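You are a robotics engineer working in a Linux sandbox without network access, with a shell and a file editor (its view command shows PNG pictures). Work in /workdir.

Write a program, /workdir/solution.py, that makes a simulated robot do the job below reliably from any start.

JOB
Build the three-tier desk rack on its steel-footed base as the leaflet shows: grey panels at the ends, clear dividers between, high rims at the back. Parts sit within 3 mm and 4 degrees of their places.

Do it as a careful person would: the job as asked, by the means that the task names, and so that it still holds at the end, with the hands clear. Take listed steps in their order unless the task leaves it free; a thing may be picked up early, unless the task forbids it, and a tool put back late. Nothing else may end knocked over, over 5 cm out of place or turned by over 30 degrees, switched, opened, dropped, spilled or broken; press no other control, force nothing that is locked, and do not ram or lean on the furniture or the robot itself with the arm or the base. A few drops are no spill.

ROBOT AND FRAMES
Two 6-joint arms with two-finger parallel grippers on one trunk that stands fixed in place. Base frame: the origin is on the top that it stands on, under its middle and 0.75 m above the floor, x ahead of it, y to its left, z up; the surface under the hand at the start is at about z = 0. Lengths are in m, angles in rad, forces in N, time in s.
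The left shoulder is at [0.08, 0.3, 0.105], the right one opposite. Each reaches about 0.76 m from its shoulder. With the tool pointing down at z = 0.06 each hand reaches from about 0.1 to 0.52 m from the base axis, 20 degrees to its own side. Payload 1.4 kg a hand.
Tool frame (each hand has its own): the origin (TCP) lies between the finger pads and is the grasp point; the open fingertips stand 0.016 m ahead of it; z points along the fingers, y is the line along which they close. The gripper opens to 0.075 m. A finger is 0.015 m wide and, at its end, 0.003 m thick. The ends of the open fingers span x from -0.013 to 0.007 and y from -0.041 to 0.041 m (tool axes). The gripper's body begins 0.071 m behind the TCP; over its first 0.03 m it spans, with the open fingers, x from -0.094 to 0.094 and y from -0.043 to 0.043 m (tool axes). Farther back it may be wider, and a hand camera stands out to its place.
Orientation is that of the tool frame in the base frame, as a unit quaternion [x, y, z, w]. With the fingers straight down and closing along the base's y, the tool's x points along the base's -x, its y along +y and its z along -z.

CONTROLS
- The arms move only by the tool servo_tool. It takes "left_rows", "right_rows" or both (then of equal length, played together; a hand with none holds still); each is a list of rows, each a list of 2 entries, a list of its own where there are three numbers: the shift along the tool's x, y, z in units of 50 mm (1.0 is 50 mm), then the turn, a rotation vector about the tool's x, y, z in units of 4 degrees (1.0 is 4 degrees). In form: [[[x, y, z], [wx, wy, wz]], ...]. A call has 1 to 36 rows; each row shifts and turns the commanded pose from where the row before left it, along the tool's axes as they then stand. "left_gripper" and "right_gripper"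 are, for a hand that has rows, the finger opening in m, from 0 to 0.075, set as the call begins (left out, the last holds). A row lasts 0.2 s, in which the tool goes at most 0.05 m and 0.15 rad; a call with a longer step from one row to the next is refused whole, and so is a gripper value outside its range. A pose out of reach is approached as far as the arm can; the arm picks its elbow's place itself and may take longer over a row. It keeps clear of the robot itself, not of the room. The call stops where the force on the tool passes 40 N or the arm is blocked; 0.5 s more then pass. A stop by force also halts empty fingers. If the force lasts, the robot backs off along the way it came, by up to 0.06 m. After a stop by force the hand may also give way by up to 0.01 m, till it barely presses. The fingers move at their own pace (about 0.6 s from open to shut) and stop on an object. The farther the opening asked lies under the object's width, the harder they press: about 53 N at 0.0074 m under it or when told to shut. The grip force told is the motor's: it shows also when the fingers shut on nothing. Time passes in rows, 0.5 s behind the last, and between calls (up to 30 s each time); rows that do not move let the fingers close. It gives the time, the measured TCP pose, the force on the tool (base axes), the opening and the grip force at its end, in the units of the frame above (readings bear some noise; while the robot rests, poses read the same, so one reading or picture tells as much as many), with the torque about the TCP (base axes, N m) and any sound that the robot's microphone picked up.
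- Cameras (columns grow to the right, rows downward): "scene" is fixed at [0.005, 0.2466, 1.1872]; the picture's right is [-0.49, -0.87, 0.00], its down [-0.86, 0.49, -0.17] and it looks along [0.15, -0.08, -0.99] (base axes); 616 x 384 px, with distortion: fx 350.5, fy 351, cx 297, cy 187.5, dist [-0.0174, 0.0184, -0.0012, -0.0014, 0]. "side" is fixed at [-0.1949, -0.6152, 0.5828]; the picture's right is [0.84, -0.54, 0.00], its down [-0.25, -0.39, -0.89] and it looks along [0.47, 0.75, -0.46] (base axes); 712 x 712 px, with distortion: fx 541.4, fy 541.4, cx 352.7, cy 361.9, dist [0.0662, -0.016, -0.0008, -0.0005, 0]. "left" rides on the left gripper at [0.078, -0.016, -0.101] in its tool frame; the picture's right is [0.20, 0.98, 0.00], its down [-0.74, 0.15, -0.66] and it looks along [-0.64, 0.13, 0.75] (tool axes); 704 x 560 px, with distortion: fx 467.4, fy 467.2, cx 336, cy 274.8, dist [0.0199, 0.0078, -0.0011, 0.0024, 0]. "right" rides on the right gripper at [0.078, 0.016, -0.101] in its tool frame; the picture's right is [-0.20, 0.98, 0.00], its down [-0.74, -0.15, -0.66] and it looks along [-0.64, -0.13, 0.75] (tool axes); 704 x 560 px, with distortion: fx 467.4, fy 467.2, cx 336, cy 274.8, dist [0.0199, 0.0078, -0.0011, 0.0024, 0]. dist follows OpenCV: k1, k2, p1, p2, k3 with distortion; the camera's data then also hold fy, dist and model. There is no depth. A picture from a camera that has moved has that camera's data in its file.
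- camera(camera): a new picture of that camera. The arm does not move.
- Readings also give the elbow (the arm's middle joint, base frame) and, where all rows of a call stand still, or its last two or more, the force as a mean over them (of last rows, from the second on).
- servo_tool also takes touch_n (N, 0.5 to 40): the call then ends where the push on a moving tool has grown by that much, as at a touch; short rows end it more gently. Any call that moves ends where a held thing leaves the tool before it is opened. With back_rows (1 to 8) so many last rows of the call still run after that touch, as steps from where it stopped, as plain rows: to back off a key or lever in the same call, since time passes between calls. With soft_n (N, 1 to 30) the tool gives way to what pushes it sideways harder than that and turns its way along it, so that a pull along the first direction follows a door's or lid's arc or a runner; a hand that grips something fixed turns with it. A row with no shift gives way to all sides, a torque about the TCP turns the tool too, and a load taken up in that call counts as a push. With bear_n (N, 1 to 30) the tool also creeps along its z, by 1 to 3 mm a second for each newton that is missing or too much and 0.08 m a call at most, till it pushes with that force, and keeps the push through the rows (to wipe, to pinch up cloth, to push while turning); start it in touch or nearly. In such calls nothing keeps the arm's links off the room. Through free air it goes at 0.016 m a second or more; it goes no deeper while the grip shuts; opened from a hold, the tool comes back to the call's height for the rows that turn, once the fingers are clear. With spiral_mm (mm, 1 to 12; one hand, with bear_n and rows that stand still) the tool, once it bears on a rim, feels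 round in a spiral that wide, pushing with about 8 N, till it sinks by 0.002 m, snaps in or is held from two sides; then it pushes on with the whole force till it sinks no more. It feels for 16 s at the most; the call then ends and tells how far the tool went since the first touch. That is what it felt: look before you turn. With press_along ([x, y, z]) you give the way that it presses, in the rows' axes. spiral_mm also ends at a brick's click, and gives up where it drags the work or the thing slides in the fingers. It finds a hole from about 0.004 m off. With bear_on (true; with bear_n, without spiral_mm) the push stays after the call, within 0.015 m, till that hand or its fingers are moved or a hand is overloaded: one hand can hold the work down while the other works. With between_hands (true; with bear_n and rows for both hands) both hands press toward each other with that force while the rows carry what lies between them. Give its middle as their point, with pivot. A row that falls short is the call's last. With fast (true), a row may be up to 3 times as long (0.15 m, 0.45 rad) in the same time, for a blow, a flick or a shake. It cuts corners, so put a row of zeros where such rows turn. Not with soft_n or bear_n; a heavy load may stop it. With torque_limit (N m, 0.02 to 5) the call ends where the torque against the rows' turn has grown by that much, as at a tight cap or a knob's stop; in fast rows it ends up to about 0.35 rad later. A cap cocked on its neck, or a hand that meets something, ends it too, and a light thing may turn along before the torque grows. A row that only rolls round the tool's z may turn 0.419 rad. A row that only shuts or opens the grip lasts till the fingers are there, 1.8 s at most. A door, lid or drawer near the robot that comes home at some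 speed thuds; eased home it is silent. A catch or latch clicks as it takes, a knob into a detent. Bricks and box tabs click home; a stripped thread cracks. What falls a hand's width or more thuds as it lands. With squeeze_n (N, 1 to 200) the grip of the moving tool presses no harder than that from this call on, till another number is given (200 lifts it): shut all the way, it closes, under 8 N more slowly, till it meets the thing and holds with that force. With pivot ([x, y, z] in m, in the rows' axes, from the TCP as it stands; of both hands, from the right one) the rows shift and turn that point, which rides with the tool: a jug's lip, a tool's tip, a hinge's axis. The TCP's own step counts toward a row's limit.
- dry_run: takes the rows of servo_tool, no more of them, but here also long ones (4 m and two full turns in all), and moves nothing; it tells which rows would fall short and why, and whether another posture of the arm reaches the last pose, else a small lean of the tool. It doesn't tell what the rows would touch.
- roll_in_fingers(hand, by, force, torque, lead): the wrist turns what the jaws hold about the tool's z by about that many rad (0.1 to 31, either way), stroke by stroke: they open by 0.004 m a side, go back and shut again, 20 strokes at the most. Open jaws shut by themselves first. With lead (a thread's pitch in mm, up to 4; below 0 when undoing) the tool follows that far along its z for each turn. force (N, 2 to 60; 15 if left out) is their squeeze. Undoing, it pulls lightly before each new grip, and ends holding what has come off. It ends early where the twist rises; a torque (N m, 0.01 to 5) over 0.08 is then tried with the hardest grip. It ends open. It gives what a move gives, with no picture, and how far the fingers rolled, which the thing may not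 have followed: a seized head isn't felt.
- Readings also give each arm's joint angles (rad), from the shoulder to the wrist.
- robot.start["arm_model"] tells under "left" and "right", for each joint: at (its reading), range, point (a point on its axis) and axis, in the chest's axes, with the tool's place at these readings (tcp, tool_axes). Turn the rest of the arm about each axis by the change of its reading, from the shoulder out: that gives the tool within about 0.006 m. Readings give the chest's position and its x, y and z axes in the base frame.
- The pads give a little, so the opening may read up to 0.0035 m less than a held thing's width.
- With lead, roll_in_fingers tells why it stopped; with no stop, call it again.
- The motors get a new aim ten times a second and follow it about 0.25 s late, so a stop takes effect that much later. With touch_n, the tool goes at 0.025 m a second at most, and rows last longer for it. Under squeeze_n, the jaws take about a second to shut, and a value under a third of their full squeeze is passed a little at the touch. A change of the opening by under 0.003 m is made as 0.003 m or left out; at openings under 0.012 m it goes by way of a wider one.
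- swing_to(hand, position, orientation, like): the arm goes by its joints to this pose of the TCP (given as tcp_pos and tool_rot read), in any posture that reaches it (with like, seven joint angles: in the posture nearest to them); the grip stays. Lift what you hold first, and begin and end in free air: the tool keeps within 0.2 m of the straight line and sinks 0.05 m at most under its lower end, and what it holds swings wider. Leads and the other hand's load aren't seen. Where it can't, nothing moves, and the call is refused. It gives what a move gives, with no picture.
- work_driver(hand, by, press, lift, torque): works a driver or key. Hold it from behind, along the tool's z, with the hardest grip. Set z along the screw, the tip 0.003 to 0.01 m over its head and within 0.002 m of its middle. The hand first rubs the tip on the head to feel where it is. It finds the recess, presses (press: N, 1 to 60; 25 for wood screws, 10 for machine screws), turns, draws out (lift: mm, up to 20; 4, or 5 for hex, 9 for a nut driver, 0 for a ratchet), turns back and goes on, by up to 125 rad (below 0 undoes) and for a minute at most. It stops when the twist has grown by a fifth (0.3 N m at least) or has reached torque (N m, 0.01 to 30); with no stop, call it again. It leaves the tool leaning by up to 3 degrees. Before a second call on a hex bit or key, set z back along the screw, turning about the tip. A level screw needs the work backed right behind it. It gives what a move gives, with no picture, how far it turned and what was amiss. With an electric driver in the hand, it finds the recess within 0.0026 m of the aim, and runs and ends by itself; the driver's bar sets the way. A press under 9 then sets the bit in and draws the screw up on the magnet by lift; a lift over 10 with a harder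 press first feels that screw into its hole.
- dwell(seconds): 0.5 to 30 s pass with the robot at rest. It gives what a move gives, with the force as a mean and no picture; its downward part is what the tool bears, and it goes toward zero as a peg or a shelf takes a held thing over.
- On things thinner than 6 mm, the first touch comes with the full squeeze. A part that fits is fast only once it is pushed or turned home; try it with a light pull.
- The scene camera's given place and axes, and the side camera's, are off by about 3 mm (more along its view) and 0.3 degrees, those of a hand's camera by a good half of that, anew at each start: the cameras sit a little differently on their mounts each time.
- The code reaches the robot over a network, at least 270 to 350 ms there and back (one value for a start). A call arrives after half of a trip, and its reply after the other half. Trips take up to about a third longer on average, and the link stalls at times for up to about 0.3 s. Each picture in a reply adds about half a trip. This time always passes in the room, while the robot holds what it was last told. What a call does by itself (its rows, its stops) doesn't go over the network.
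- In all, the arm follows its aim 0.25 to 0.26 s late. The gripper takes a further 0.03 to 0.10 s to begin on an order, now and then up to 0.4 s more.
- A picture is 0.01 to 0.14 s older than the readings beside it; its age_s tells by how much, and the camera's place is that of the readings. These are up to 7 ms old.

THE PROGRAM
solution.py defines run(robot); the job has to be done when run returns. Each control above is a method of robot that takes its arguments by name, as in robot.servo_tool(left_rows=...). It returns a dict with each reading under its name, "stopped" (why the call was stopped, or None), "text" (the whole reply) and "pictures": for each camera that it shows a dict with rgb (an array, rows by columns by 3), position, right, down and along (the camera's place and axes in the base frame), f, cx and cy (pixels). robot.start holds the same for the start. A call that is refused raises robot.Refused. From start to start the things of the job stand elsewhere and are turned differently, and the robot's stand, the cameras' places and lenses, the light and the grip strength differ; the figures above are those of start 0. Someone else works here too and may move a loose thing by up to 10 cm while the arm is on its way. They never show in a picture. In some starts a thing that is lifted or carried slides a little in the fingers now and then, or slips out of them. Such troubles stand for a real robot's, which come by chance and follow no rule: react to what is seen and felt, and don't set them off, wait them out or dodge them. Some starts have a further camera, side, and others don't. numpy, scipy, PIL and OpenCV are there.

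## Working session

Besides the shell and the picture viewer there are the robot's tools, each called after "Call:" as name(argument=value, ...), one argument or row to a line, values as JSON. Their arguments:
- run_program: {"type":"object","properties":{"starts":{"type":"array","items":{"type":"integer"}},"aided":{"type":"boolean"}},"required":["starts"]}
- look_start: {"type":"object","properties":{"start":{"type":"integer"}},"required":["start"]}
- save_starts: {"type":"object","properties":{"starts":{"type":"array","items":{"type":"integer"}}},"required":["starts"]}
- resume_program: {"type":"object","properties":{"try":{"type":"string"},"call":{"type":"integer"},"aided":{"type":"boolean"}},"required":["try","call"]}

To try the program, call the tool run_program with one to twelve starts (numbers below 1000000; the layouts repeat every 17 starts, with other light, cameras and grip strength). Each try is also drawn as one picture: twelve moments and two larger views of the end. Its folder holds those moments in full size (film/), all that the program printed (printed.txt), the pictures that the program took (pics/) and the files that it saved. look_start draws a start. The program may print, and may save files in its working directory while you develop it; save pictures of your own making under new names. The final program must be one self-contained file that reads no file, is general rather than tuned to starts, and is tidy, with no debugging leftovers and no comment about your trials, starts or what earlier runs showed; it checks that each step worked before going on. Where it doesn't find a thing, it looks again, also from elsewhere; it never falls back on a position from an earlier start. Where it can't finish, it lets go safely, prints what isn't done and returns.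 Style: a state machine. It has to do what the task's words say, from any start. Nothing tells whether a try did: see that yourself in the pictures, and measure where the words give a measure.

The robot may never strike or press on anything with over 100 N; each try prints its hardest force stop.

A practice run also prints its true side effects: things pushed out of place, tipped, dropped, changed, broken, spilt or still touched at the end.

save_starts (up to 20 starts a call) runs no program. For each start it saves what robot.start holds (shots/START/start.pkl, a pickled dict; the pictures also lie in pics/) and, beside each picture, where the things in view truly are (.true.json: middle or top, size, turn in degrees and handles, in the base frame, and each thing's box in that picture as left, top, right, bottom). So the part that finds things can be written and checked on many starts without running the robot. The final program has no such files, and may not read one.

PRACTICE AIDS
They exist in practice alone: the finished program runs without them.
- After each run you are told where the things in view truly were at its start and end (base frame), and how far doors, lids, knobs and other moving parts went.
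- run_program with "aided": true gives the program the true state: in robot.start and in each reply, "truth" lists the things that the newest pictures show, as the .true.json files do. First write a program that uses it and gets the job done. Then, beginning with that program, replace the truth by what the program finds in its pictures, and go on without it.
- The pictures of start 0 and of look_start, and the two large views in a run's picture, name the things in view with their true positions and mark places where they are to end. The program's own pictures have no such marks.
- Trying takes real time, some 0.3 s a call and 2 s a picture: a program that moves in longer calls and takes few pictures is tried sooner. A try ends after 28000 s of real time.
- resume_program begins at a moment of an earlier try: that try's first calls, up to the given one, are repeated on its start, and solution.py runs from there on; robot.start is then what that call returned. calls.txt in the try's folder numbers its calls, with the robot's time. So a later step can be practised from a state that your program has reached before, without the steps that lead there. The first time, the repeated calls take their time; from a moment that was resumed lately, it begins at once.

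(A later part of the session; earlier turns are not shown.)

```bash
cd /workdir; cat src/c_vision.py src/d_world.py
```

```text
# ---------------------------------------------------------------- fitting shapes to pictures

EDGE_CONTRAST = 0.035


def camera_pose(data):
    u, _, v = np.linalg.svd(np.transpose([data["right"], data["down"], data["along"]]))
    pose = frame(data["position"])
    pose[:3, :3] = u @ v
    return pose


def blocked(eye, points, boxes, near=0.0, far=0.999, shrink=2e-4):
    """Whether the line from the eye (0) through each point (1) meets a box from near to far."""
    ray = (points - eye)[:, None]
    ray = np.where(abs(ray) < 1e-9, 1e-9, ray)
    a, b = (boxes[:, 0] + shrink - eye) / ray, (boxes[:, 1] - shrink - eye) / ray
    enter, leave = np.minimum(a, b).max(2), np.maximum(a, b).min(2)
    return ((enter < leave) & (enter < far) & (leave > near)).any(1)


class Picture:
    """One picture with its lens; `robot_depth` tells where the robot is in the way."""

    def __init__(self, name, data):
        self.name, self.rgb = name, np.ascontiguousarray(data["rgb"])
        self.focus = np.array([data["f"], data.get("fy", data["f"])], float)
        self.centre = np.array([data["cx"], data["cy"]], float)
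        self.distortion = np.array(data.get("dist", np.zeros(5)), float)
        self.given_pose = camera_pose(data)
        smooth = cv2.GaussianBlur(self.rgb.astype(np.float32), (0, 0), 0.7)
        self.log = cv2.GaussianBlur(np.log(smooth + 15), (0, 0), 0.5)
        self.eye, self.robot_depth, self.maps = None, None, None

    def project(self, points):
        x, y = np.moveaxis(points[..., :2] / np.maximum(points[..., 2:], 1e-4), -1, 0)
        k1, k2, p1, p2, k3 = self.distortion
        r = np.minimum(x * x + y * y, 2)
        bent = np.stack([x * k + 2 * p1 * x * y + p2 * (r + 2 * x * x),
                         y * k + p1 * (r + 2 * y * y) + 2 * p2 * x * y], -1)
        return np.clip(bent * self.focus + self.centre, -2e4, 2e4)

    def ray(self, pixel):
        return unit(np.r_[(pixel - self.centre) / self.focus, 1])

    def lookup(self, image, pixels):
        height, width = image.shape[:2]
        return image[np.clip(pixels[..., 1].round(), 0, height - 1).astype(int),
                     np.clip(pixels[..., 0].round(), 0, width - 1).astype(int)]

    def shows(self, points):
        return (points[..., 2] > 0.02) & (
            points[..., 2] < self.lookup(self.robot_depth, self.project(points)))

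    def cover(self, hulls, spheres):
        """Marks the robot, given as convex pieces and balls in the camera's frame."""
        pieces = [(hull[:, 2].min(), hull) for hull in hulls]
        angles = np.arange(12)[:, None] * np.pi / 6
        for centre, radius in zip(spheres[:, :3], spheres[:, 3]):
            across = unit(np.cross(centre, Z + 0.01 * X))
            rim = centre + 1.04 * radius * (np.cos(angles) * across
                                            + np.sin(angles) * unit(np.cross(centre, across)))
            if unit(rim)[:, 2].max() > 0.6:
                pieces.append((centre[2] - radius, np.maximum(unit(rim), [-1, -1, 0.1])))
        depth = np.full(self.rgb.shape[:2], 99, np.float32)
        for near, points in sorted(pieces, key=lambda piece: -piece[0]):
            cv2.fillConvexPoly(depth, cv2.convexHull(np.int32(self.project(points))), float(near))
        grow = 17 if self.name in SIDES else 7
        depth = cv2.erode(depth, cv2.getStructuringElement(cv2.MORPH_ELLIPSE, (grow, grow)))
        self.robot_depth = np.pad(depth[3:-3, 3:-3], 3)

    def edge_maps(self):
        """Half-size maps of edge strength: 16 directions, then 8 of either sign."""
        if self.maps is None:
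            grey = cv2.GaussianBlur(self.log.mean(2), (0, 0), 1)
            gx, gy = cv2.Sobel(grey, -1, 1, 0) / 8, cv2.Sobel(grey, -1, 0, 1) / 8
            size = np.hypot(gx, gy) + 1e-9
            strength = size ** 2 / (size ** 2 + EDGE_CONTRAST ** 2)
            maps = []
            for angle in np.arange(16) * np.pi / 8:
                match = np.maximum((gx * np.cos(angle) + gy * np.sin(angle)) / size, 0) ** 8
                spread = cv2.dilate(np.float32(strength * match), np.ones((3, 3)))
                maps.append(cv2.GaussianBlur(spread, (0, 0), 1.5))
            maps = np.array(maps)
            maps = np.r_[maps, 0.8 * np.maximum(maps[:8], maps[8:])]
            maps = np.where(self.robot_depth < 0.12, np.float32(0.2), maps)[:, ::2, ::2]
            self.maps = np.pad(maps, ((0, 0), (70, 70), (70, 70)), constant_values=0.2)
        return self.maps


class Outline:
    """The edge points of some shapes that a picture should show, for one pose of them.

    `parts` and `screens` are lists of (shape, pose): the first in the frame that `pose`
    takes to the camera's, the second, which only hide things, in the camera's own.
    """

    def __init__(self, picture, parts, pose, screens):
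        self.picture, self.pose = picture, pose
        placed = [(shape, pose @ place) for shape, place in parts]
        columns = []
        for shape, at in placed:
            eye, seen = inv(at)[:3, 3], carry(at, shape.points)
            a = ((eye - shape.points) * shape.face_a).sum(1) > 0
            b = ((eye - shape.points) * shape.face_b).sum(1) > 0
            i = np.flatnonzero((a | b) & picture.shows(seen))
            for other, there in placed + screens:
                back = inv(there)
                i = i[~blocked(back[:3, 3], carry(back, seen[i]), other.boxes,
                               shrink=2e-4 if there is at else -5e-4)]
            dark = shape.dark[i].copy()
            rim = shape.black[i] & (a ^ b)[i] & ~blocked(eye, shape.points[i], shape.boxes, 1.001, 9)
            dark[rim] = -(shape.face_a + shape.face_b)[i][rim]
            columns.append(np.c_[seen[i], shape.steps[i] @ at[:3, :3].T, dark @ at[:3, :3].T])
        self.points, steps, dark = np.split(np.vstack(columns), 3, axis=1)
        self.pixels = picture.project(self.points)
        along = (picture.project(self.points + 0.1 * steps) - self.pixels) * 10
        self.weight = np.minimum(norm(along, axis=1) / 4, 1.5)
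        self.along = unit(along)
        self.normal = self.along[:, ::-1] * [-1, 1]
        toward_dark = picture.project(self.points + 1e-4 * dark) - self.pixels
        self.polarity = -np.sign((toward_dark * self.normal).sum(1))

    def search(self, spread):
        """For each point: offset to the likeliest edge, its certainty, and the match in place."""
        reach = int(2.5 * spread + 2)
        steps = np.arange(-reach, reach + 1.0)
        grid = (self.pixels[:, None, None] + self.normal[:, None, None] * steps[:, None, None]
                + self.along[:, None, None] * np.array([[-2], [0], [2]]))
        grid = np.float32(grid).reshape(len(grid), -1, 2)
        profile = cv2.remap(self.picture.log, grid, None, cv2.INTER_LINEAR,
                            borderMode=cv2.BORDER_REPLICATE).reshape(len(grid), -1, 3, 3).mean(2)
        slope = (profile[:, 2:] - profile[:, :-2]) / 2
        size = np.sqrt((slope ** 2).mean(2))
        a, b, c = size[:, :-2], size[:, 1:-1], size[:, 2:]
        offset = steps[2:-2] + np.clip((a - c) / 2 / np.minimum(a - 2 * b + c, -1e-9), -0.5, 0.5)
        strength = np.where((b >= a) & (b > c), b * b / (b * b + EDGE_CONTRAST ** 2), 0)
        strength *= np.where(slope.sum(2)[:, 1:-1] * self.polarity[:, None] < 0, 0.15, 1)
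        odds = strength ** 2 * np.exp(-0.5 * (offset / spread) ** 2)
        best = np.arange(len(odds)), odds.argmax(1)
        match = (strength * np.exp(-0.5 * (offset / 1.2) ** 2)).max(1)
        return offset[best], odds[best] / (odds.sum(1) + 0.1), match

    def jacobian(self):
        """Pixels along each normal for a small twist of the shapes."""
        scaled, depth = self.normal * self.picture.focus, self.points[:, 2:]
        rate = np.c_[scaled, -(scaled * self.points[:, :2]).sum(1, keepdims=True) / depth] / depth
        rate = rate @ self.pose[:3, :3]
        return np.c_[rate, np.cross(carry(inv(self.pose), self.points), rate)]

    def best_shift(self, reach):
        """Score and turn of the camera for the best shift of the whole outline."""
        direction = np.round(np.arctan2(*self.normal.T[::-1]) / (np.pi / 8)).astype(int)
        layer = np.where(self.polarity == 0, 16 + direction % 8,
                         (direction + 8 * (self.polarity < 0)) % 16)
        maps, r = self.picture.edge_maps(), int(reach) // 2
        total = np.zeros((2 * r + 1, 2 * r + 1), np.float32)
        cells = np.round(self.pixels / 2).astype(int) + 70
        for (u, v), k, weight in zip(cells[::2], layer[::2], self.weight[::2]):
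            total += np.float32(weight) * maps[k, v - r:v + r + 1, u - r:u + r + 1]
        v, u = np.unravel_index(total.argmax(), total.shape)
        middle = self.pixels.mean(0)
        shifted = middle + 2 * np.array([u - r, v - r])
        turn = np.cross(self.picture.ray(middle), self.picture.ray(shifted))
        return total.max() / (self.weight[::2].sum() + 20), frame(turn=turn)


class Fit:
    """The best pose of some shapes in a picture, given a guess and its covariance."""

    def __init__(self, picture, parts, guess, covariance, screens, rng):
        self.pose, self.score, self.support, self.information = guess, 0.0, 0.0, np.zeros((6, 6))
        self.guess, self.prior = guess, inv(covariance)
        self.outline = lambda pose: Outline(picture, parts, pose, screens)
        first = self.outline(guess)
        self.expected = first.weight.sum()
        if self.expected < 8:
            return
        jacobian = first.jacobian()
        doubt = np.sqrt(np.percentile(((jacobian @ covariance) * jacobian).sum(1), 75))
        starts = [guess]
        if doubt > 2:
            tries = rng.multivariate_normal(np.zeros(6), covariance, int(min(4 + 2 * doubt, 36)))
            starts += self.rough(first, tries, np.clip(3.5 * doubt, 10, 130))
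        for start in starts:
            self.refine(start, (4, 3, 2, 1.5, 1, 1) if doubt > 1.5 else (2, 1.5, 1, 1))

    def found(self):
        return self.score > 0.45 and self.support > 20

    def missing(self):
        """Whether the shapes should have been plain to see, and are not."""
        return self.expected > 60 and not self.found()

    def rough(self, first, tries, reach):
        middle, found = first.points.mean(0), []
        for change in np.vstack([np.zeros(6), tries]):
            pose = self.guess @ untwist(change)
            moved = carry(pose @ inv(self.guess), [middle])[0]
            pose = frame(turn=np.cross(unit(moved), unit(middle))) @ pose
            outline = self.outline(pose)
            if outline.weight.sum() >= 8:
                score, turn = outline.best_shift(reach)
                found.append((score, turn @ pose))
        return [pose for _, pose in sorted(found, key=lambda item: -item[0])[:5]]

    def refine(self, pose, spreads):
        for spread in spreads:
            outline = self.outline(pose)
            if outline.weight.sum() < 8:
                return
            offset, certainty, match = outline.search(spread)
            jacobian = outline.jacobian()
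            weighted = jacobian.T * certainty * outline.weight / (1 + spread) ** 2
            information = weighted @ jacobian
            pull = weighted @ offset - self.prior @ twist(inv(self.guess) @ pose)
            pose = pose @ untwist(np.linalg.solve(information + self.prior, pull))
        change = twist(inv(self.guess) @ pose)
        support = match @ outline.weight
        score = support / (outline.weight.sum() + 5) - 0.004 * change @ self.prior @ change
        if score > self.score:
            self.pose, self.score, self.support, self.information = pose, score, support, information


# ---------------------------------------------------------------- what is believed

class Trouble(Exception):
    """A step did not go as planned."""


class Thing:
    """Something with a pose relative to a parent: another thing, an arm or (None) the room."""

    def __init__(self, world, name, shape, pose, sigma, parent=None):
        self.world, self.name, self.shape = world, name, shape
        self.slot, self.grey = world.enlist(self, 6), None
        self.put(pose, sigma, parent)

    def put(self, pose, sigma, parent=None):
        self.pose, self.parent = pose, parent
        self.world.reset(self.slot, sigma)

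    def loosen(self, sigma, pivot=np.eye(4)):
        """Allows for an unseen motion, along and about the axes of a pivot in the thing's frame."""
        self.world.covariance[self.slot, self.slot] += spread_of(sigma, pivot)

    def corners(self):
        low, high = self.shape.boxes[:, 0].min(0), self.shape.boxes[:, 1].max(0)
        return np.array(list(itertools.product(*zip(low, high))))

    def nudge(self, change):
        self.pose = self.pose @ untwist(change)

    def where(self):
        return self.parent.where() @ self.pose if self.parent else self.pose

    def sensitivity(self):
        """The twist of this thing in the base frame for a change of the filter's state."""
        rates = self.parent.sensitivity() if self.parent else np.zeros((6, self.world.size))
        rates[:, self.slot] = adjoint(self.where())
        return rates

    def move_under(self, parent, sigma):
        """Gives the thing another parent and leaves it where it is."""
        self.put(inv(parent.where()) @ self.where() if parent else self.where(), sigma, parent)

    def rest(self):
        """Takes it as known that the thing stands level on the table."""
        height = self.pose[2, 3] + self.corners()[0, 2]
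        miss = np.r_[-height, np.cross(Z, self.pose[2, :3])[:2]]
        scale = np.array([1, 0.2, 0.2])
        self.world.narrow(np.eye(self.world.size)[self.slot][2:5] * scale[:, None], 0.0004, miss * scale)

    def family(self):
        return [self] + [member for thing in self.world.parts if thing.parent is self
                         for member in thing.family()]


class World:
    """The Kalman filter over all things, cameras and arms."""

    def __init__(self, robot):
        self.robot, self.rng = robot, np.random.default_rng(0)
        self.covariance, self.size, self.members = np.zeros((0, 0)), 0, []
        self.parts, self.lost = [], []
        self.arms = {side: Arm(self, side) for side in SIDES}
        self.cameras, self.lenses = {}, {}
        for name, data in robot.start["pictures"].items():
            arm = self.arms.get(name)
            pose, sigma = ((arm.mount, sigmas([1.5, 1.5, 2], 0.2)) if arm else
                           (camera_pose(data), sigmas([3, 3, 8], 0.35)))
            self.cameras[name] = Thing(self, name, None, pose, sigma, arm)
            self.lenses[name] = Picture(name, data)

    @property
    def things(self):
        """The parts whose places are known."""
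        missing = [member for thing in self.lost for member in thing.family()]
        return [thing for thing in self.parts if thing not in missing]

    def enlist(self, member, count):
        self.covariance = np.pad(self.covariance, (0, count))
        self.members.append(member)
        self.size += count
        return slice(self.size - count, self.size)

    def reset(self, slot, sigma):
        self.covariance[slot, :] = self.covariance[:, slot] = 0
        self.covariance[slot, slot] = np.diag(sigma ** 2)

    def correct(self, change):
        self.covariance = (self.covariance + self.covariance.T) / 2
        for member in self.members:
            member.nudge(change[member.slot])

    def narrow(self, rates, sigma, miss=(0, 0, 0)):
        """Takes it as known, give or take sigma, what three functions of the errors come to."""
        spread = self.covariance @ rates.T
        gain = spread @ inv(rates @ spread + sigma ** 2 * np.eye(3))
        self.covariance -= gain @ spread.T
        self.correct(gain @ miss)

    def add(self, *arguments):
        self.parts.append(Thing(self, *arguments))
        return self.parts[-1]

    def picture(self, name):
        picture = Picture(name, self.robot.camera(camera=name)["pictures"][name])
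        if name in self.arms:
            arm = self.arms[name]
            arm.moved_to(solve_joints(arm.nominal, picture.given_pose @ inv(arm.mount)))
        self.cover(picture, self.cameras[name].where())
        return picture

    def cover(self, picture, eye, alone=False):
        hulls, spheres, picture.eye = [], [POLE_BALLS], eye
        for side, arm in self.arms.items():
            spheres.append(arm.balls(arm.joints()))
            if side == picture.name:
                back, mirror = inv(self.cameras[side].pose), [1, 1 if side == "left" else -1, 1]
                hulls = [carry(back, hull * mirror) for hull in finger_hulls(arm.width)]
                spheres[-1] = spheres[-1][:6]
        picture.cover(hulls, place_balls(inv(eye), np.vstack(spheres)[:0 if alone else None]))

    def staging(self, eye, things):
        """For an Outline of some things: their shapes, the first one's pose, all other shapes."""
        at = things[0].where()
        parts = [(thing.shape, inv(at) @ thing.where()) for thing in things]
        screens = [(other.shape, inv(eye) @ other.where())
                   for other in self.things if other not in things]
        return parts, inv(eye) @ at, screens

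    def fit(self, picture, things, slack=None):
        """Fits things, as one rigid body with the first, to a picture."""
        camera, lead = self.cameras[picture.name], things[0]
        parts, guess, screens = self.staging(camera.where(), things)
        rates = adjoint(inv(lead.where())) @ (lead.sensitivity() - camera.sensitivity())
        ray = inv(guess)[:3, 3]
        noise = np.diag(sigmas(0.2 + 0.5 * norm(ray), 0.15) ** 2) * len(things)
        noise[:3, :3] += np.outer(ray, ray) * 0.003 ** 2
        if slack is not None:
            noise += spread_of(*slack)
        covariance = rates @ self.covariance @ rates.T + noise
        fit = Fit(picture, parts, guess, covariance, screens, self.rng)
        fit.rates = rates
        return fit

    def accept(self, fit):
        gain = self.covariance @ fit.rates.T @ fit.prior
        self.covariance -= gain @ (inv(fit.prior) - inv(fit.prior + fit.information)) @ gain.T
        self.correct(gain @ twist(inv(fit.guess) @ fit.pose))

    def see(self, picture, things, slack=None):
        """Fits things and learns from it; with slack, (sigma, pivot), they may have shifted."""
        fit = self.fit(picture, things)
        if slack is not None and fit.score < 0.8:
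            wide = self.fit(picture, things, slack)
            if wide.found() and wide.score > fit.score + 0.03:
                things[0].loosen(*slack)
                fit = wide
        if fit.found():
            self.accept(fit)
        return fit

    def bear_on(self, picture):
        """Finds a camera's bearings from all things on the table at once."""
        things = [thing for thing in self.things if not isinstance(thing.parent, Arm)]
        if things:
            fit = self.fit(picture, things, (sigmas(4, 0.7), np.eye(4)))
            if fit.found():
                self.accept(fit)

    def doubt(self, thing, other):
        """Standard deviations, along a thing's axes, of its corners as seen from another thing."""
        rates = adjoint(inv(thing.where())) @ (thing.sensitivity() - other.sensitivity())
        rates = np.array([adjoint(frame(-corner))[:3] for corner in thing.corners()]) @ rates
        return np.sqrt(((rates @ self.covariance) * rates).sum(2).max(0))
```

```bash
cd /workdir; cat src/e_arm.py src/f_route.py
```

```text
# ---------------------------------------------------------------- moving one arm

WIDE_OPEN = 0.075
STIFFNESS = np.array([80, 80, 80, 20, 10, 10])
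PLAY = np.array([5.5, 3, 3, 4.5, 9, 7.5]) / 1000
JITTER = np.array([1, 1.5, 1.5, 2, 2, 2]) / 1000
BACKLASH = np.array([0.28, 0, 0, 0, 0.1, 0.05]) * DEG
LINK_MASSES = [(1, 1.2, (0, 0, 0.13)), (2, 1.0, (-0.04, 0, 0.12)), (3, 0.45, (0.02, 0, -0.04)),
               (4, 0.4, (0, 0, -0.02)), (6, 0.6, (-0.035, 0, -0.085))]
WEIGHTS = {PANEL: (0.06, (0, 0, 0)), SHELF: (0.2, (0, 0.005, 0.02)), BASE: (0.65, (0, 0, 0))}
OFFSET_SIGMA = np.array([2, 2, 3, 3, 3, 3]) * DEG
SAG_SIGMA = np.array([0.01, 0.1, 0.2, 1, 1, 1]) * DEG
SLACK_SIGMA = np.array([0.2, 0.2, 0.2, 0.3, 0.3, 0.3]) * DEG
TYPICAL_JOINTS = np.array([(pan, *rest, 0, 0) for pan in (-0.7, 0.7)
                           for rest in ((0.1, 2, 1.1), (0.9, 1.2, 1))])
JOINT_SETS = np.array(list(itertools.product((0.0, 1.0), repeat=6)))


def weight_torques(root, joints, masses):
    poses, torque = link_poses(root, joints), np.zeros(6)
    for link, mass, centre in masses:
        point = carry(poses[link], [centre])[0]
        for j in range(min(link + 1, 6)):
            moment = np.cross(point - poses[j][:3, 3], -9.8 * mass * Z)
            torque[j] += moment @ poses[j][:3, :3] @ AXES[j]
    return torque


class Friction:
    """Learns how far each joint's aim has to lead: a bias, and a share of the usual play."""

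    def __init__(self):
        self.state = np.tile([0.0, 1.0], (6, 1))
        self.covariance = np.tile(np.diag([0.003, 0.3]) ** 2, (6, 1, 1))

    def lead(self, play):
        return self.state[:, 0] + self.state[:, 1] * play

    def forget(self, drift):
        self.covariance[:, 0, 0] += drift ** 2
        self.covariance[:, 1, 1] += 0.04 ** 2

    def learn(self, play, lead, known):
        rates = np.c_[np.ones(6), play] * known[:, None]
        spread = np.einsum("jab,jb->ja", self.covariance, rates)
        gain = spread / ((spread * rates).sum(1) + JITTER ** 2)[:, None]
        self.state += gain * np.clip(lead - self.lead(play), -0.01, 0.01)[:, None]
        self.state = np.clip(self.state, [-0.04, 0.3], [0.04, 2.5])
        self.covariance -= gain[:, :, None] * spread[:, None]


class Arm:
    """One arm. Its true joint angles are the read ones plus an offset, a sag under weight, a
    backlash and a slack that changes as it moves; the read ones trail the aim by some play."""

    def __init__(self, world, side):
        self.world, self.side, self.nominal, start = world, side, ROOTS[side], world.robot.start
        self.root = Thing(world, "root", None, self.nominal, sigmas(6, 1))
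        self.slot, self.errors = world.enlist(self, 24), np.r_[np.zeros(12), BACKLASH, np.zeros(6)]
        world.reset(self.slot, np.r_[OFFSET_SIGMA, SAG_SIGMA, 0.45 * BACKLASH, SLACK_SIGMA])
        self.friction, self.load = Friction(), None
        self.way, self.flank = np.zeros((2, 6))
        for self.read in TYPICAL_JOINTS:
            world.narrow((adjoint(frame(-self.where()[:3, 3])) @ self.sensitivity())[:3], 0.025)
        tool = frame(start[f"{side}_tcp_pos"],
                     Rotation.from_quat(start[f"{side}_tool_rot"]).as_rotvec())
        self.mount = inv(tool) @ camera_pose(start["pictures"][side])
        self.read = solve_joints(self.nominal, tool)
        self.width, self.opening = start[f"{side}_width"], WIDE_OPEN
        self.aim, self.adrift = self.read.copy(), True

    @property
    def other(self):
        return next(arm for arm in self.world.arms.values() if arm is not self)

    def payload(self):
        if self.load is None:
            return []
        mass, centre = WEIGHTS[self.load.shape]
        return [(6, mass, carry(self.load.pose, [centre])[0])]

    def torques(self, joints):
        return weight_torques(self.nominal, joints, LINK_MASSES + self.payload())

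    def droop(self, joints):
        return weight_torques(self.nominal, joints, self.payload()) / STIFFNESS

    def play(self, joints):
        return PLAY + 0.18 * abs(self.torques(joints)) / STIFFNESS

    def error_terms(self, joints, flank):
        return np.c_[np.eye(6), np.diag(self.torques(joints)), np.diag(flank), np.eye(6)]

    def joints(self):
        return self.read + self.error_terms(self.read, self.flank) @ self.errors

    def tool(self, joints):
        return tool_pose(self.root.pose, joints)

    def solve(self, tool):
        return solve_joints(self.root.pose, tool)

    def leeway(self, joints):
        """How far true joint angles are from the nearest limit."""
        read = joints - (self.joints() - self.read)
        return np.minimum(read - USEFUL_LOW, HIGH - read).min(-1)

    def where(self):
        return self.tool(self.joints())

    def sensitivity(self):
        rates = self.root.sensitivity()
        rates[:, self.slot] = (joint_twists(self.root.pose, self.joints())
                               @ self.error_terms(self.read, self.flank))
        return rates

    def nudge(self, change):
        self.errors += change
        self.errors[12:18] = np.maximum(self.errors[12:18], 0)

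    def balls(self, joints, opening=None):
        hand = hand_balls(self.mount, self.width if opening is None else opening)
        return np.concatenate([place_balls(pose, local) for pose, local in
                               zip(link_poses(self.root.pose, joints), LINK_BALLS + [hand])], -2)

    def moved_to(self, read):
        """Takes a new reading; the farther the arm went, the less is known of its slack."""
        step = read - self.read
        kept = np.exp(-np.minimum(abs(step), 0.02) * 10 - norm(step) * 2)
        slack, covariance = slice(self.slot.stop - 6, self.slot.stop), self.world.covariance
        covariance[slack, :] *= kept[:, None]
        covariance[:, slack] *= kept
        covariance[slack, slack] += np.diag((1 - kept ** 2) * SLACK_SIGMA ** 2)
        self.errors[-6:] *= kept
        self.flank = np.clip(self.flank - step / np.maximum(self.errors[12:18], 0.001), -1, 1)
        self.read = read

    def take(self, reply, passed=()):
        angles = np.array(reply[f"{self.side}_joint angles"])[[0, 1, 3, 4, 5, 6]]
        self.width = reply[f"{self.side}_width"]
        stopped = reply["stopped"] or "out of reach" in reply["text"]
        for read in () if stopped else passed:
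            self.moved_to(read)
        self.moved_to((angles - [0, 0, 0, 0, np.pi / 2, 0]) * READ_SIGN[self.side])
        if stopped:
            self.aim, self.way, self.adrift = self.read.copy(), np.zeros(6), True
            raise Trouble(f"the {self.side} arm stopped: {reply['stopped'] or 'out of reach'}")
        if self.load and not self.pinches():
            raise Trouble(f"the {self.load.name} has left the fingers")

    def pinches(self):
        return 0.003 < self.width < 0.009

    def anchor(self):
        """Makes the robot's commanded pose known again."""
        pose = tool_pose(self.nominal, self.aim)
        try:
            reply = self.world.robot.swing_to(
                hand=self.side, position=pose[:3, 3].tolist(),
                orientation=Rotation.from_matrix(pose[:3, :3]).as_quat().tolist())
        except self.world.robot.Refused:
            return
        self.adrift = False
        self.take(reply)

    def send(self, aims, rest=1, passed=()):
        """Plays joint aims as rows of the tool, and some still rows after them."""
        rows, last = [], tool_pose(self.nominal, self.aim)
        if self.adrift:
            self.anchor()
        for aim in aims:
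            aim = np.clip(aim, LOW + 0.012, HIGH - 0.012)
            step = twist(inv(last) @ tool_pose(self.nominal, aim))
            count = int(max(norm(step[:3]) / 0.045, norm(step[3:]) / 0.14)) + 1
            for pose in tool_pose(self.nominal, np.linspace(self.aim, aim, count + 1)[1:]):
                step, last = twist(inv(last) @ pose), pose
                rows.append([(step[:3] / 0.05).tolist(), (step[3:] / (4 * DEG)).tolist()])
            self.aim = aim
        rows += [[[0, 0, 0], [0, 0, 0]]] * rest
        for i in range(0, len(rows), 36):
            reply = self.world.robot.servo_tool(**{f"{self.side}_rows": rows[i:i + 36],
                                                   f"{self.side}_gripper": self.opening})
            self.take(reply, passed if i + 36 >= len(rows) else ())

    def follow(self, path, rest=1, free=True):
        """Moves through true joint angles, taking up the play wherever a joint turns back.
        `free` tells that nothing is touched, so that the friction can be learnt."""
        aims, reads, before, last, flank = [], [], self.read, self.joints(), self.flank
        lead, driven, offset = self.aim - before + self.droop(last), np.zeros(6, bool), last - before
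        for joints in path:
            moves = abs(joints - last) > 0.0008
            self.way = np.where(moves, np.sign(joints - last), self.way)
            last, flank = np.where(moves, joints, last), np.where(moves, -self.way, flank)
            lead = np.where(moves, self.friction.lead(self.way * self.play(joints)), lead)
            reads.append(last - self.error_terms(last - offset, flank) @ self.errors)
            aims.append(reads[-1] + lead - self.droop(joints))
            driven |= moves
        self.send(aims, rest, reads[:-3] if norm(reads[-1] - before) > 0.1 else ())
        self.friction.forget(0.0004 + 0.003 * min(norm(self.read - before), 1))
        if free:
            stuck = abs(self.read - before) < 0.0005
            lead = self.aim - self.read + self.droop(last) + 0.0015 * self.way * stuck
            self.friction.learn(self.way * self.play(last), lead, driven)

    def relax(self):
        """Stops pushing and bearing."""
        self.way = np.zeros(6)
        self.send([self.read + self.friction.lead(0) - self.droop(self.read)])

    def line(self, goal, step):
        """Joint angles along the straight way from where the tool is to a pose."""
        start = self.where()
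        change = twist(inv(start) @ goal)
        count = int(max(norm(change[:3]), 0.25 * norm(change[3:])) / step) + 1
        shares = np.r_[np.arange(1, count), count - 0.25, count] / count
        path = self.solve(start @ untwist(np.outer(shares, change)))
        if not self.leeway(path).min() > -0.1:
            raise Trouble(f"the {self.side} arm cannot reach")
        return path

    def thrifty(self, goal, pivot, tolerance):
        """Joint angles that come near a pose most surely: each joint that has to move, and more
        so one that has to turn back, adds an error of its own. The tolerance is that of a
        pivot in the tool's frame."""
        now, wanted = self.joints(), self.solve(goal)
        rates = adjoint(inv(goal @ pivot)) @ joint_twists(self.root.pose, wanted)
        rates = np.r_[rates / tolerance[:, None], np.eye(6) / 0.04]
        steps = np.linalg.pinv(rates * JOINT_SETS[:, None]) @ rates @ (wanted - now) * JOINT_SETS
        jitter = JOINT_SETS * (JITTER + (steps * self.way <= 0) * (0.5 * JITTER + 0.25 * BACKLASH))
        cost = (norm((wanted - now - steps) @ rates.T, axis=1) ** 2
                + jitter ** 2 @ (rates ** 2).sum(0))
        return now + steps[cost.argmin()]

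    def glide(self, goal, pivot, tolerance, step=0.01, rest=1, free=True):
        """Goes straight to a pose, with as few joints as will do."""
        now, end = self.joints(), self.thrifty(goal, pivot, tolerance)
        if abs(end - now).max() > 0.0008:
            self.follow(np.where(end == now, now, self.line(self.tool(end), step)), rest, free)

    def settle(self, goal, pivot, tolerance, tries=3):
        """Glides to a pose, and corrects till the readings agree."""
        for _ in range(tries):
            self.glide(goal, pivot, tolerance)
            if (abs(twist(inv(goal @ pivot) @ self.where() @ pivot)) < tolerance).all():
                break

    def set_fingers(self, opening, rows=3):
        self.opening = opening
        self.send([], rows)


# ---------------------------------------------------------------- keeping clear

MARGIN = 0.025
HOVER = {PANEL: 0.046, SHELF: 0.032, BASE: 0.032}
JOINT_COST = np.array([1.5, 1.5, 1.2, 0.8, 0.8, 0.6])
TRAY_BALLS = np.vstack([balls((-0.14, y, z), (0.14, y, z), 0.013, 14) for y, z in
                        ((-0.041, 0.013), (0, 0.013), (0.041, 0.013), (0.041, 0.037))])
LOAD_BALLS = {
    PANEL: np.vstack([balls((0, -0.042, z), (0, 0.042, z), 0.005, 7) for z in (-0.045, 0, 0.045)]
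                     + [balls((0, y, -0.03), (0, y, 0.03), 0.005, 5) for y in (-0.042, 0.042)]),
    SHELF: TRAY_BALLS,
    BASE: TRAY_BALLS * [1.03, 1.1, 1.2, 1] - [0, 0, 0.01, 0],
}
FOOT_PLATES = np.array([[(0.02, y - 0.105, 0), (0.1, y + 0.105, 0.008)] for y in (-0.3, 0.3)])
LOOKOUT = np.array([0, -0.6, 1.65, 1.35, -0.2, 1.7])
MIRROR = {"left": np.ones(6), "right": np.array([-1, 1, 1, 1, -1, -1])}


def ball_gaps(first, second):
    first, second = np.float32(first), np.float32(second)
    apart = first[..., :, None, :3] - second[..., None, :, :3]
    apart = np.sqrt(np.einsum("...i,...i", apart, apart))
    return (apart - first[..., :, None, 3] - second[..., None, :, 3]).min((-1, -2))


def box_gaps(spheres, solids):
    """Least gap between each set of balls and solids, given as (boxes, pose)."""
    gap = np.ones(spheres.shape[:-2])
    centres, radii = np.float32(spheres[..., :3]), np.float32(spheres[..., 3])
    for boxes, pose in solids:
        local = carry(np.float32(inv(pose)), centres)
        for low, high in np.float32(boxes):
            out = np.maximum(np.maximum(low - local, local - high), 0)
            gap = np.minimum(gap, (np.sqrt(np.einsum("...i,...i", out, out)) - radii).min(-1))
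    return gap


def table_points(world):
    """Points that surely lie over the table: the arms' feet and the corners of the things."""
    corners = [carry(thing.where(), thing.corners()) for thing in world.things]
    return np.vstack(corners + [FOOT_PLATES.reshape(-1, 3) * [1, 0.85, 1]])[:, :2]


def surroundings(world, without=()):
    """Solids to keep clear of: the things, the arms' feet, and walls round the work area."""
    across = table_points(world)[:, 1]
    walls = np.array([[(0.7, -2, -1), (2, 2, 2)], [(-2, max(0.66, across.max() + 0.15), -1), (2, 2, 2)],
                      [(-2, -2, -1), (2, min(-0.66, across.min() - 0.15), 2)]])
    return [(np.r_[walls, FOOT_PLATES], np.eye(4))] + [
        (thing.shape.boxes + 0.008 * (thing.shape is LEAFLET) * np.array([[-1], [1]]), thing.where())
        for thing in world.things if thing not in without]


def clearance(arm, joints, solids, opening, load=None, others=POLE_BALLS[:6]):
    """Least gap from an arm and its load, (shape, pose in the hand), to anything else."""
    spheres = arm.balls(joints, opening)
    trunk, hand = spheres[..., :8, :], spheres[..., LINK_COUNT - 6:, :]
    if load:
        held = place_balls(arm.tool(joints) @ load[1], LOAD_BALLS[load[0]])
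        hand, spheres = np.concatenate([hand, held], -2), np.concatenate([spheres, held], -2)
    free = spheres[..., 3:, :]
    return np.min([box_gaps(free, solids), (hand[..., 2] - hand[..., 3]).min(-1),
                   ball_gaps(hand[..., ::2, :], trunk), ball_gaps(free[..., ::2, :], others)], 0)


def coarse_balls(arm, joints):
    spheres = arm.balls(joints)
    held = [place_balls(arm.tool(joints) @ arm.load.pose, LOAD_BALLS[arm.load.shape][::2])
            ] if arm.load else []
    return np.vstack([spheres[:LINK_COUNT], spheres[LINK_COUNT::3] + [0, 0, 0, 0.006]] + held)


def present_clearance(arm):
    """A function that gives an arm's clearance among things as they stand now."""
    solids = surroundings(arm.world, [arm.load])
    others = np.vstack([POLE_BALLS, coarse_balls(arm.other, arm.other.joints())])
    load = arm.load and (arm.load.shape, arm.load.pose)
    return lambda joints: clearance(arm, joints, solids, max(arm.width, arm.opening), load, others)


def stopovers(arm, start, goal, rise, tilt, count=400):
    """Random joint angles near the way between two postures, up to so much higher."""
    rng = arm.world.rng
    share = np.clip(rng.uniform(-0.5, 1.5, (count, 1)), 0, 1)
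    joints = start + (goal - start) * share
    if tilt > 0.5:
        joints += rng.normal(0, tilt / 2, (count, 6)) * rng.random((count, 1))
    tools = arm.tool(joints)
    size = rng.random((count, 1)) ** 2 * (0.3 + rise * 3)
    turn = size * rng.normal(0, [tilt, tilt, 1], (count, 3))
    shift = size * rng.normal(0, [0.16, 0.16, 0], (count, 3)) + rise * rng.random((count, 1)) * Z
    moved = frame(turn=turn) @ tools
    moved[:, :3, 3] = tools[:, :3, 3] + shift
    return arm.solve(moved)


def route(arm, start, goal, gaps, low=False):
    """Corners of a clear way through joint space, from a roadmap that is checked as needed."""
    ends = np.array([start, goal])
    end_gaps, end_points = gaps(ends), arm.tool(ends)[:, :3, 3]

    def clear(joints, margin):
        away = norm(arm.tool(joints)[:, None, :3, 3] - end_points, axis=-1)
        return gaps(joints) > np.minimum(margin, (end_gaps - 0.003 + 0.15 * away).min(1))

    def passable(i, j):
        count = int(norm((nodes[i] - nodes[j]) * JOINT_COST) / 0.04) + 3
        return clear(np.linspace(nodes[i], nodes[j], count), margin).all()

    stages = [(0.12, 0.4, MARGIN), (0.2, 0.8, MARGIN), (0.2, 0.8, 0.6 * MARGIN)]
    for rise, tilt, margin in [(0.01, 0, 0.012), (0.06, 0.1, 0.015)] * low + stages:
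        nodes = ends
        if passable(0, 1):
            return ends
        nodes = stopovers(arm, start, goal, rise, tilt)
        nodes = nodes[arm.leeway(nodes) > 0.04]
        nodes = np.vstack([ends, nodes[clear(nodes, margin + 0.002)][:130]])
        cost = norm((nodes[:, None] - nodes) * JOINT_COST, axis=-1) ** 1.3 + 0.15
        cost[0, 1] = cost[1, 0] = 0
        checked = set()
        for _ in range(120):
            total, before = dijkstra(cost, indices=0, return_predecessors=True)
            if np.isinf(total[1]):
                break
            chain = [1]
            while chain[0] != 0:
                chain.insert(0, before[chain[0]])
            for i, j in zip(chain, chain[1:]):
                if (i, j) not in checked and not passable(i, j):
                    cost[i, j] = cost[j, i] = 0
                    break
                checked.add((i, j))
            else:
                i = 0
                while i < len(chain) - 2:
                    if passable(chain[i], chain[i + 2]):
                        del chain[i + 1]
                    else:
                        i += 1
                return nodes[chain]
    return None


def lookout(arm, pan):
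    """A raised posture; the pan counts outward."""
    return (LOOKOUT + [pan, 0, 0, 0, 0, 0]) * MIRROR[arm.side]


def go(arm, goal):
    """Moves an arm to true joint angles if there is a clear way, and tells whether there was."""
    low = arm.load is not None and arm.load.shape is BASE
    corners, path = route(arm, arm.joints(), goal, present_clearance(arm), low), []
    if corners is None:
        return False
    for a, b in zip(corners, corners[1:]):
        count = int(abs((b - a) * JOINT_COST).max() / (0.08 if arm.load else 0.14)) + 2
        share = np.arange(1, count + 1)[:, None] / count
        path += list(a + (b - a) * (share - 0.13 * np.sin(2 * np.pi * share)))
    if norm(goal - arm.joints()) > 0.005:
        arm.follow(path, rest=2)
    return True


def go_lookout(arm, pan):
    goal = lookout(arm, pan)
    return present_clearance(arm)(goal[None])[0] > MARGIN and go(arm, goal)


def make_room(arm, goal):
    """Raises the other arm aside, clear of where an arm is and where it is going."""
    taken = np.vstack([coarse_balls(arm, joints) for joints in np.linspace(arm.joints(), goal, 5)])

    def room(pan):
        return min(ball_gaps(coarse_balls(arm.other, lookout(arm.other, pan)), taken), 0.08)

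    pans = sorted((0.3, 0.7, 1.1, 1.5, -0.2), key=room, reverse=True)
    return arm.other.load is None and any(go_lookout(arm.other, pan) for pan in pans)


def travel(arm, goal):
    """Moves an arm to true joint angles; the other arm yields if it has to."""
    gap = ball_gaps(coarse_balls(arm, goal), coarse_balls(arm.other, arm.other.joints()))
    if not (gap > 0.06 and go(arm, goal) or make_room(arm, goal) and go(arm, goal)):
        raise Trouble(f"no clear way for the {arm.side} arm")


def hover(arm, tool, shape):
    """Joint angles over a pose of the tool, as high as the arm gets with ease."""
    joints = arm.solve(lift(tool, np.linspace(0.07, HOVER[shape], 5)))
    leeway, gaps = arm.leeway(joints), present_clearance(arm)(joints)
    if not leeway.max() > -0.1:
        raise Trouble(f"the {arm.side} arm cannot reach")
    return joints[(np.minimum(leeway, 0.15) + 5 * np.minimum(gaps, 0.02)).argmax()]


def rise(arm, shape):
    """Lifts the tool straight up, as far as it goes with ease."""
    heights = np.arange(0.07, 0.005, -0.006)
    leeway = arm.leeway(arm.solve(lift(arm.where(), heights)))
    merit = np.where(heights < HOVER[shape], np.minimum(leeway, -0.06), np.minimum(leeway, 0.15))
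    arm.follow(arm.line(lift(arm.where(), heights[merit.argmax()]), 0.006), free=False)


# ---------------------------------------------------------------- where to look from

def blur_of(world, picture, eye, thing):
    """How far off a thing's corners might still be after a picture from that pose."""
    outline = Outline(picture, *world.staging(eye, [thing]))
    jacobian = outline.jacobian()
    covariance = inv(jacobian.T * outline.weight @ jacobian / 4 + np.diag(sigmas(4, 3) ** -2.0))
    rates = [adjoint(frame(-corner))[:3] for corner in thing.corners()]
    return np.sqrt(np.mean([np.trace(rate @ covariance @ rate.T) for rate in rates]))


def viewpoint(arm, things, afresh=False, count=12000):
    """Joint angles from which an arm's camera measures the things best, and their cost;
    `afresh` asks for another place than the present one."""
    world, rng = arm.world, arm.world.rng
    points = np.vstack([carry(thing.where(), thing.corners()) for thing in things])
    aside = frame(turn=np.c_[rng.uniform(0.1, 0.35, count), rng.uniform(-0.2, 0.2, count),
                             np.zeros(count)])
    eyes = (frame(points.mean(0)) @ about(Z, rng.uniform(-np.pi, np.pi, count))
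            @ about(X, -rng.uniform(95, 175, count) * DEG) @ about(Z, rng.normal(np.pi, 0.9, count))
            @ frame(-np.outer(rng.uniform(0.22, 0.6, count), Z)) @ inv(aside))
    joints = arm.solve(eyes @ inv(arm.mount))
    lens, now = world.lenses[arm.side], arm.joints()
    world.cover(lens, world.cameras[arm.side].where(), alone=True)
    good = np.flatnonzero(arm.leeway(joints) > 0.1)
    seen = carry(inv(eyes[good]), points)
    inside = (lens.lookup(lens.robot_depth, lens.project(seen)) > 0.15).mean(1)
    effort = norm((joints[good] - now) * JOINT_COST, axis=1)
    order = np.argsort(seen[..., 2].mean(1) - inside + 0.04 * effort + afresh * (effort < 0.8))
    choices, gaps = now[None][afresh:], present_clearance(arm)
    for batch in np.array_split(joints[good[order]], 8):
        if len(choices) < 40 and len(batch):
            choices = np.r_[choices, batch[gaps(batch) > MARGIN + 0.01]]
    best = None, np.inf
    for choice in np.r_[choices[:8], choices[8::4][:14]]:
        eye = arm.tool(choice) @ arm.mount
        world.cover(lens, eye)
        cost = np.mean([blur_of(world, lens, eye, thing) for thing in things])
        cost *= 0.8 if (choice == now).all() else 1 + 0.06 * norm((choice - now) * JOINT_COST)
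        best = min(best, (choice, cost), key=lambda item: item[1])
    return best
```

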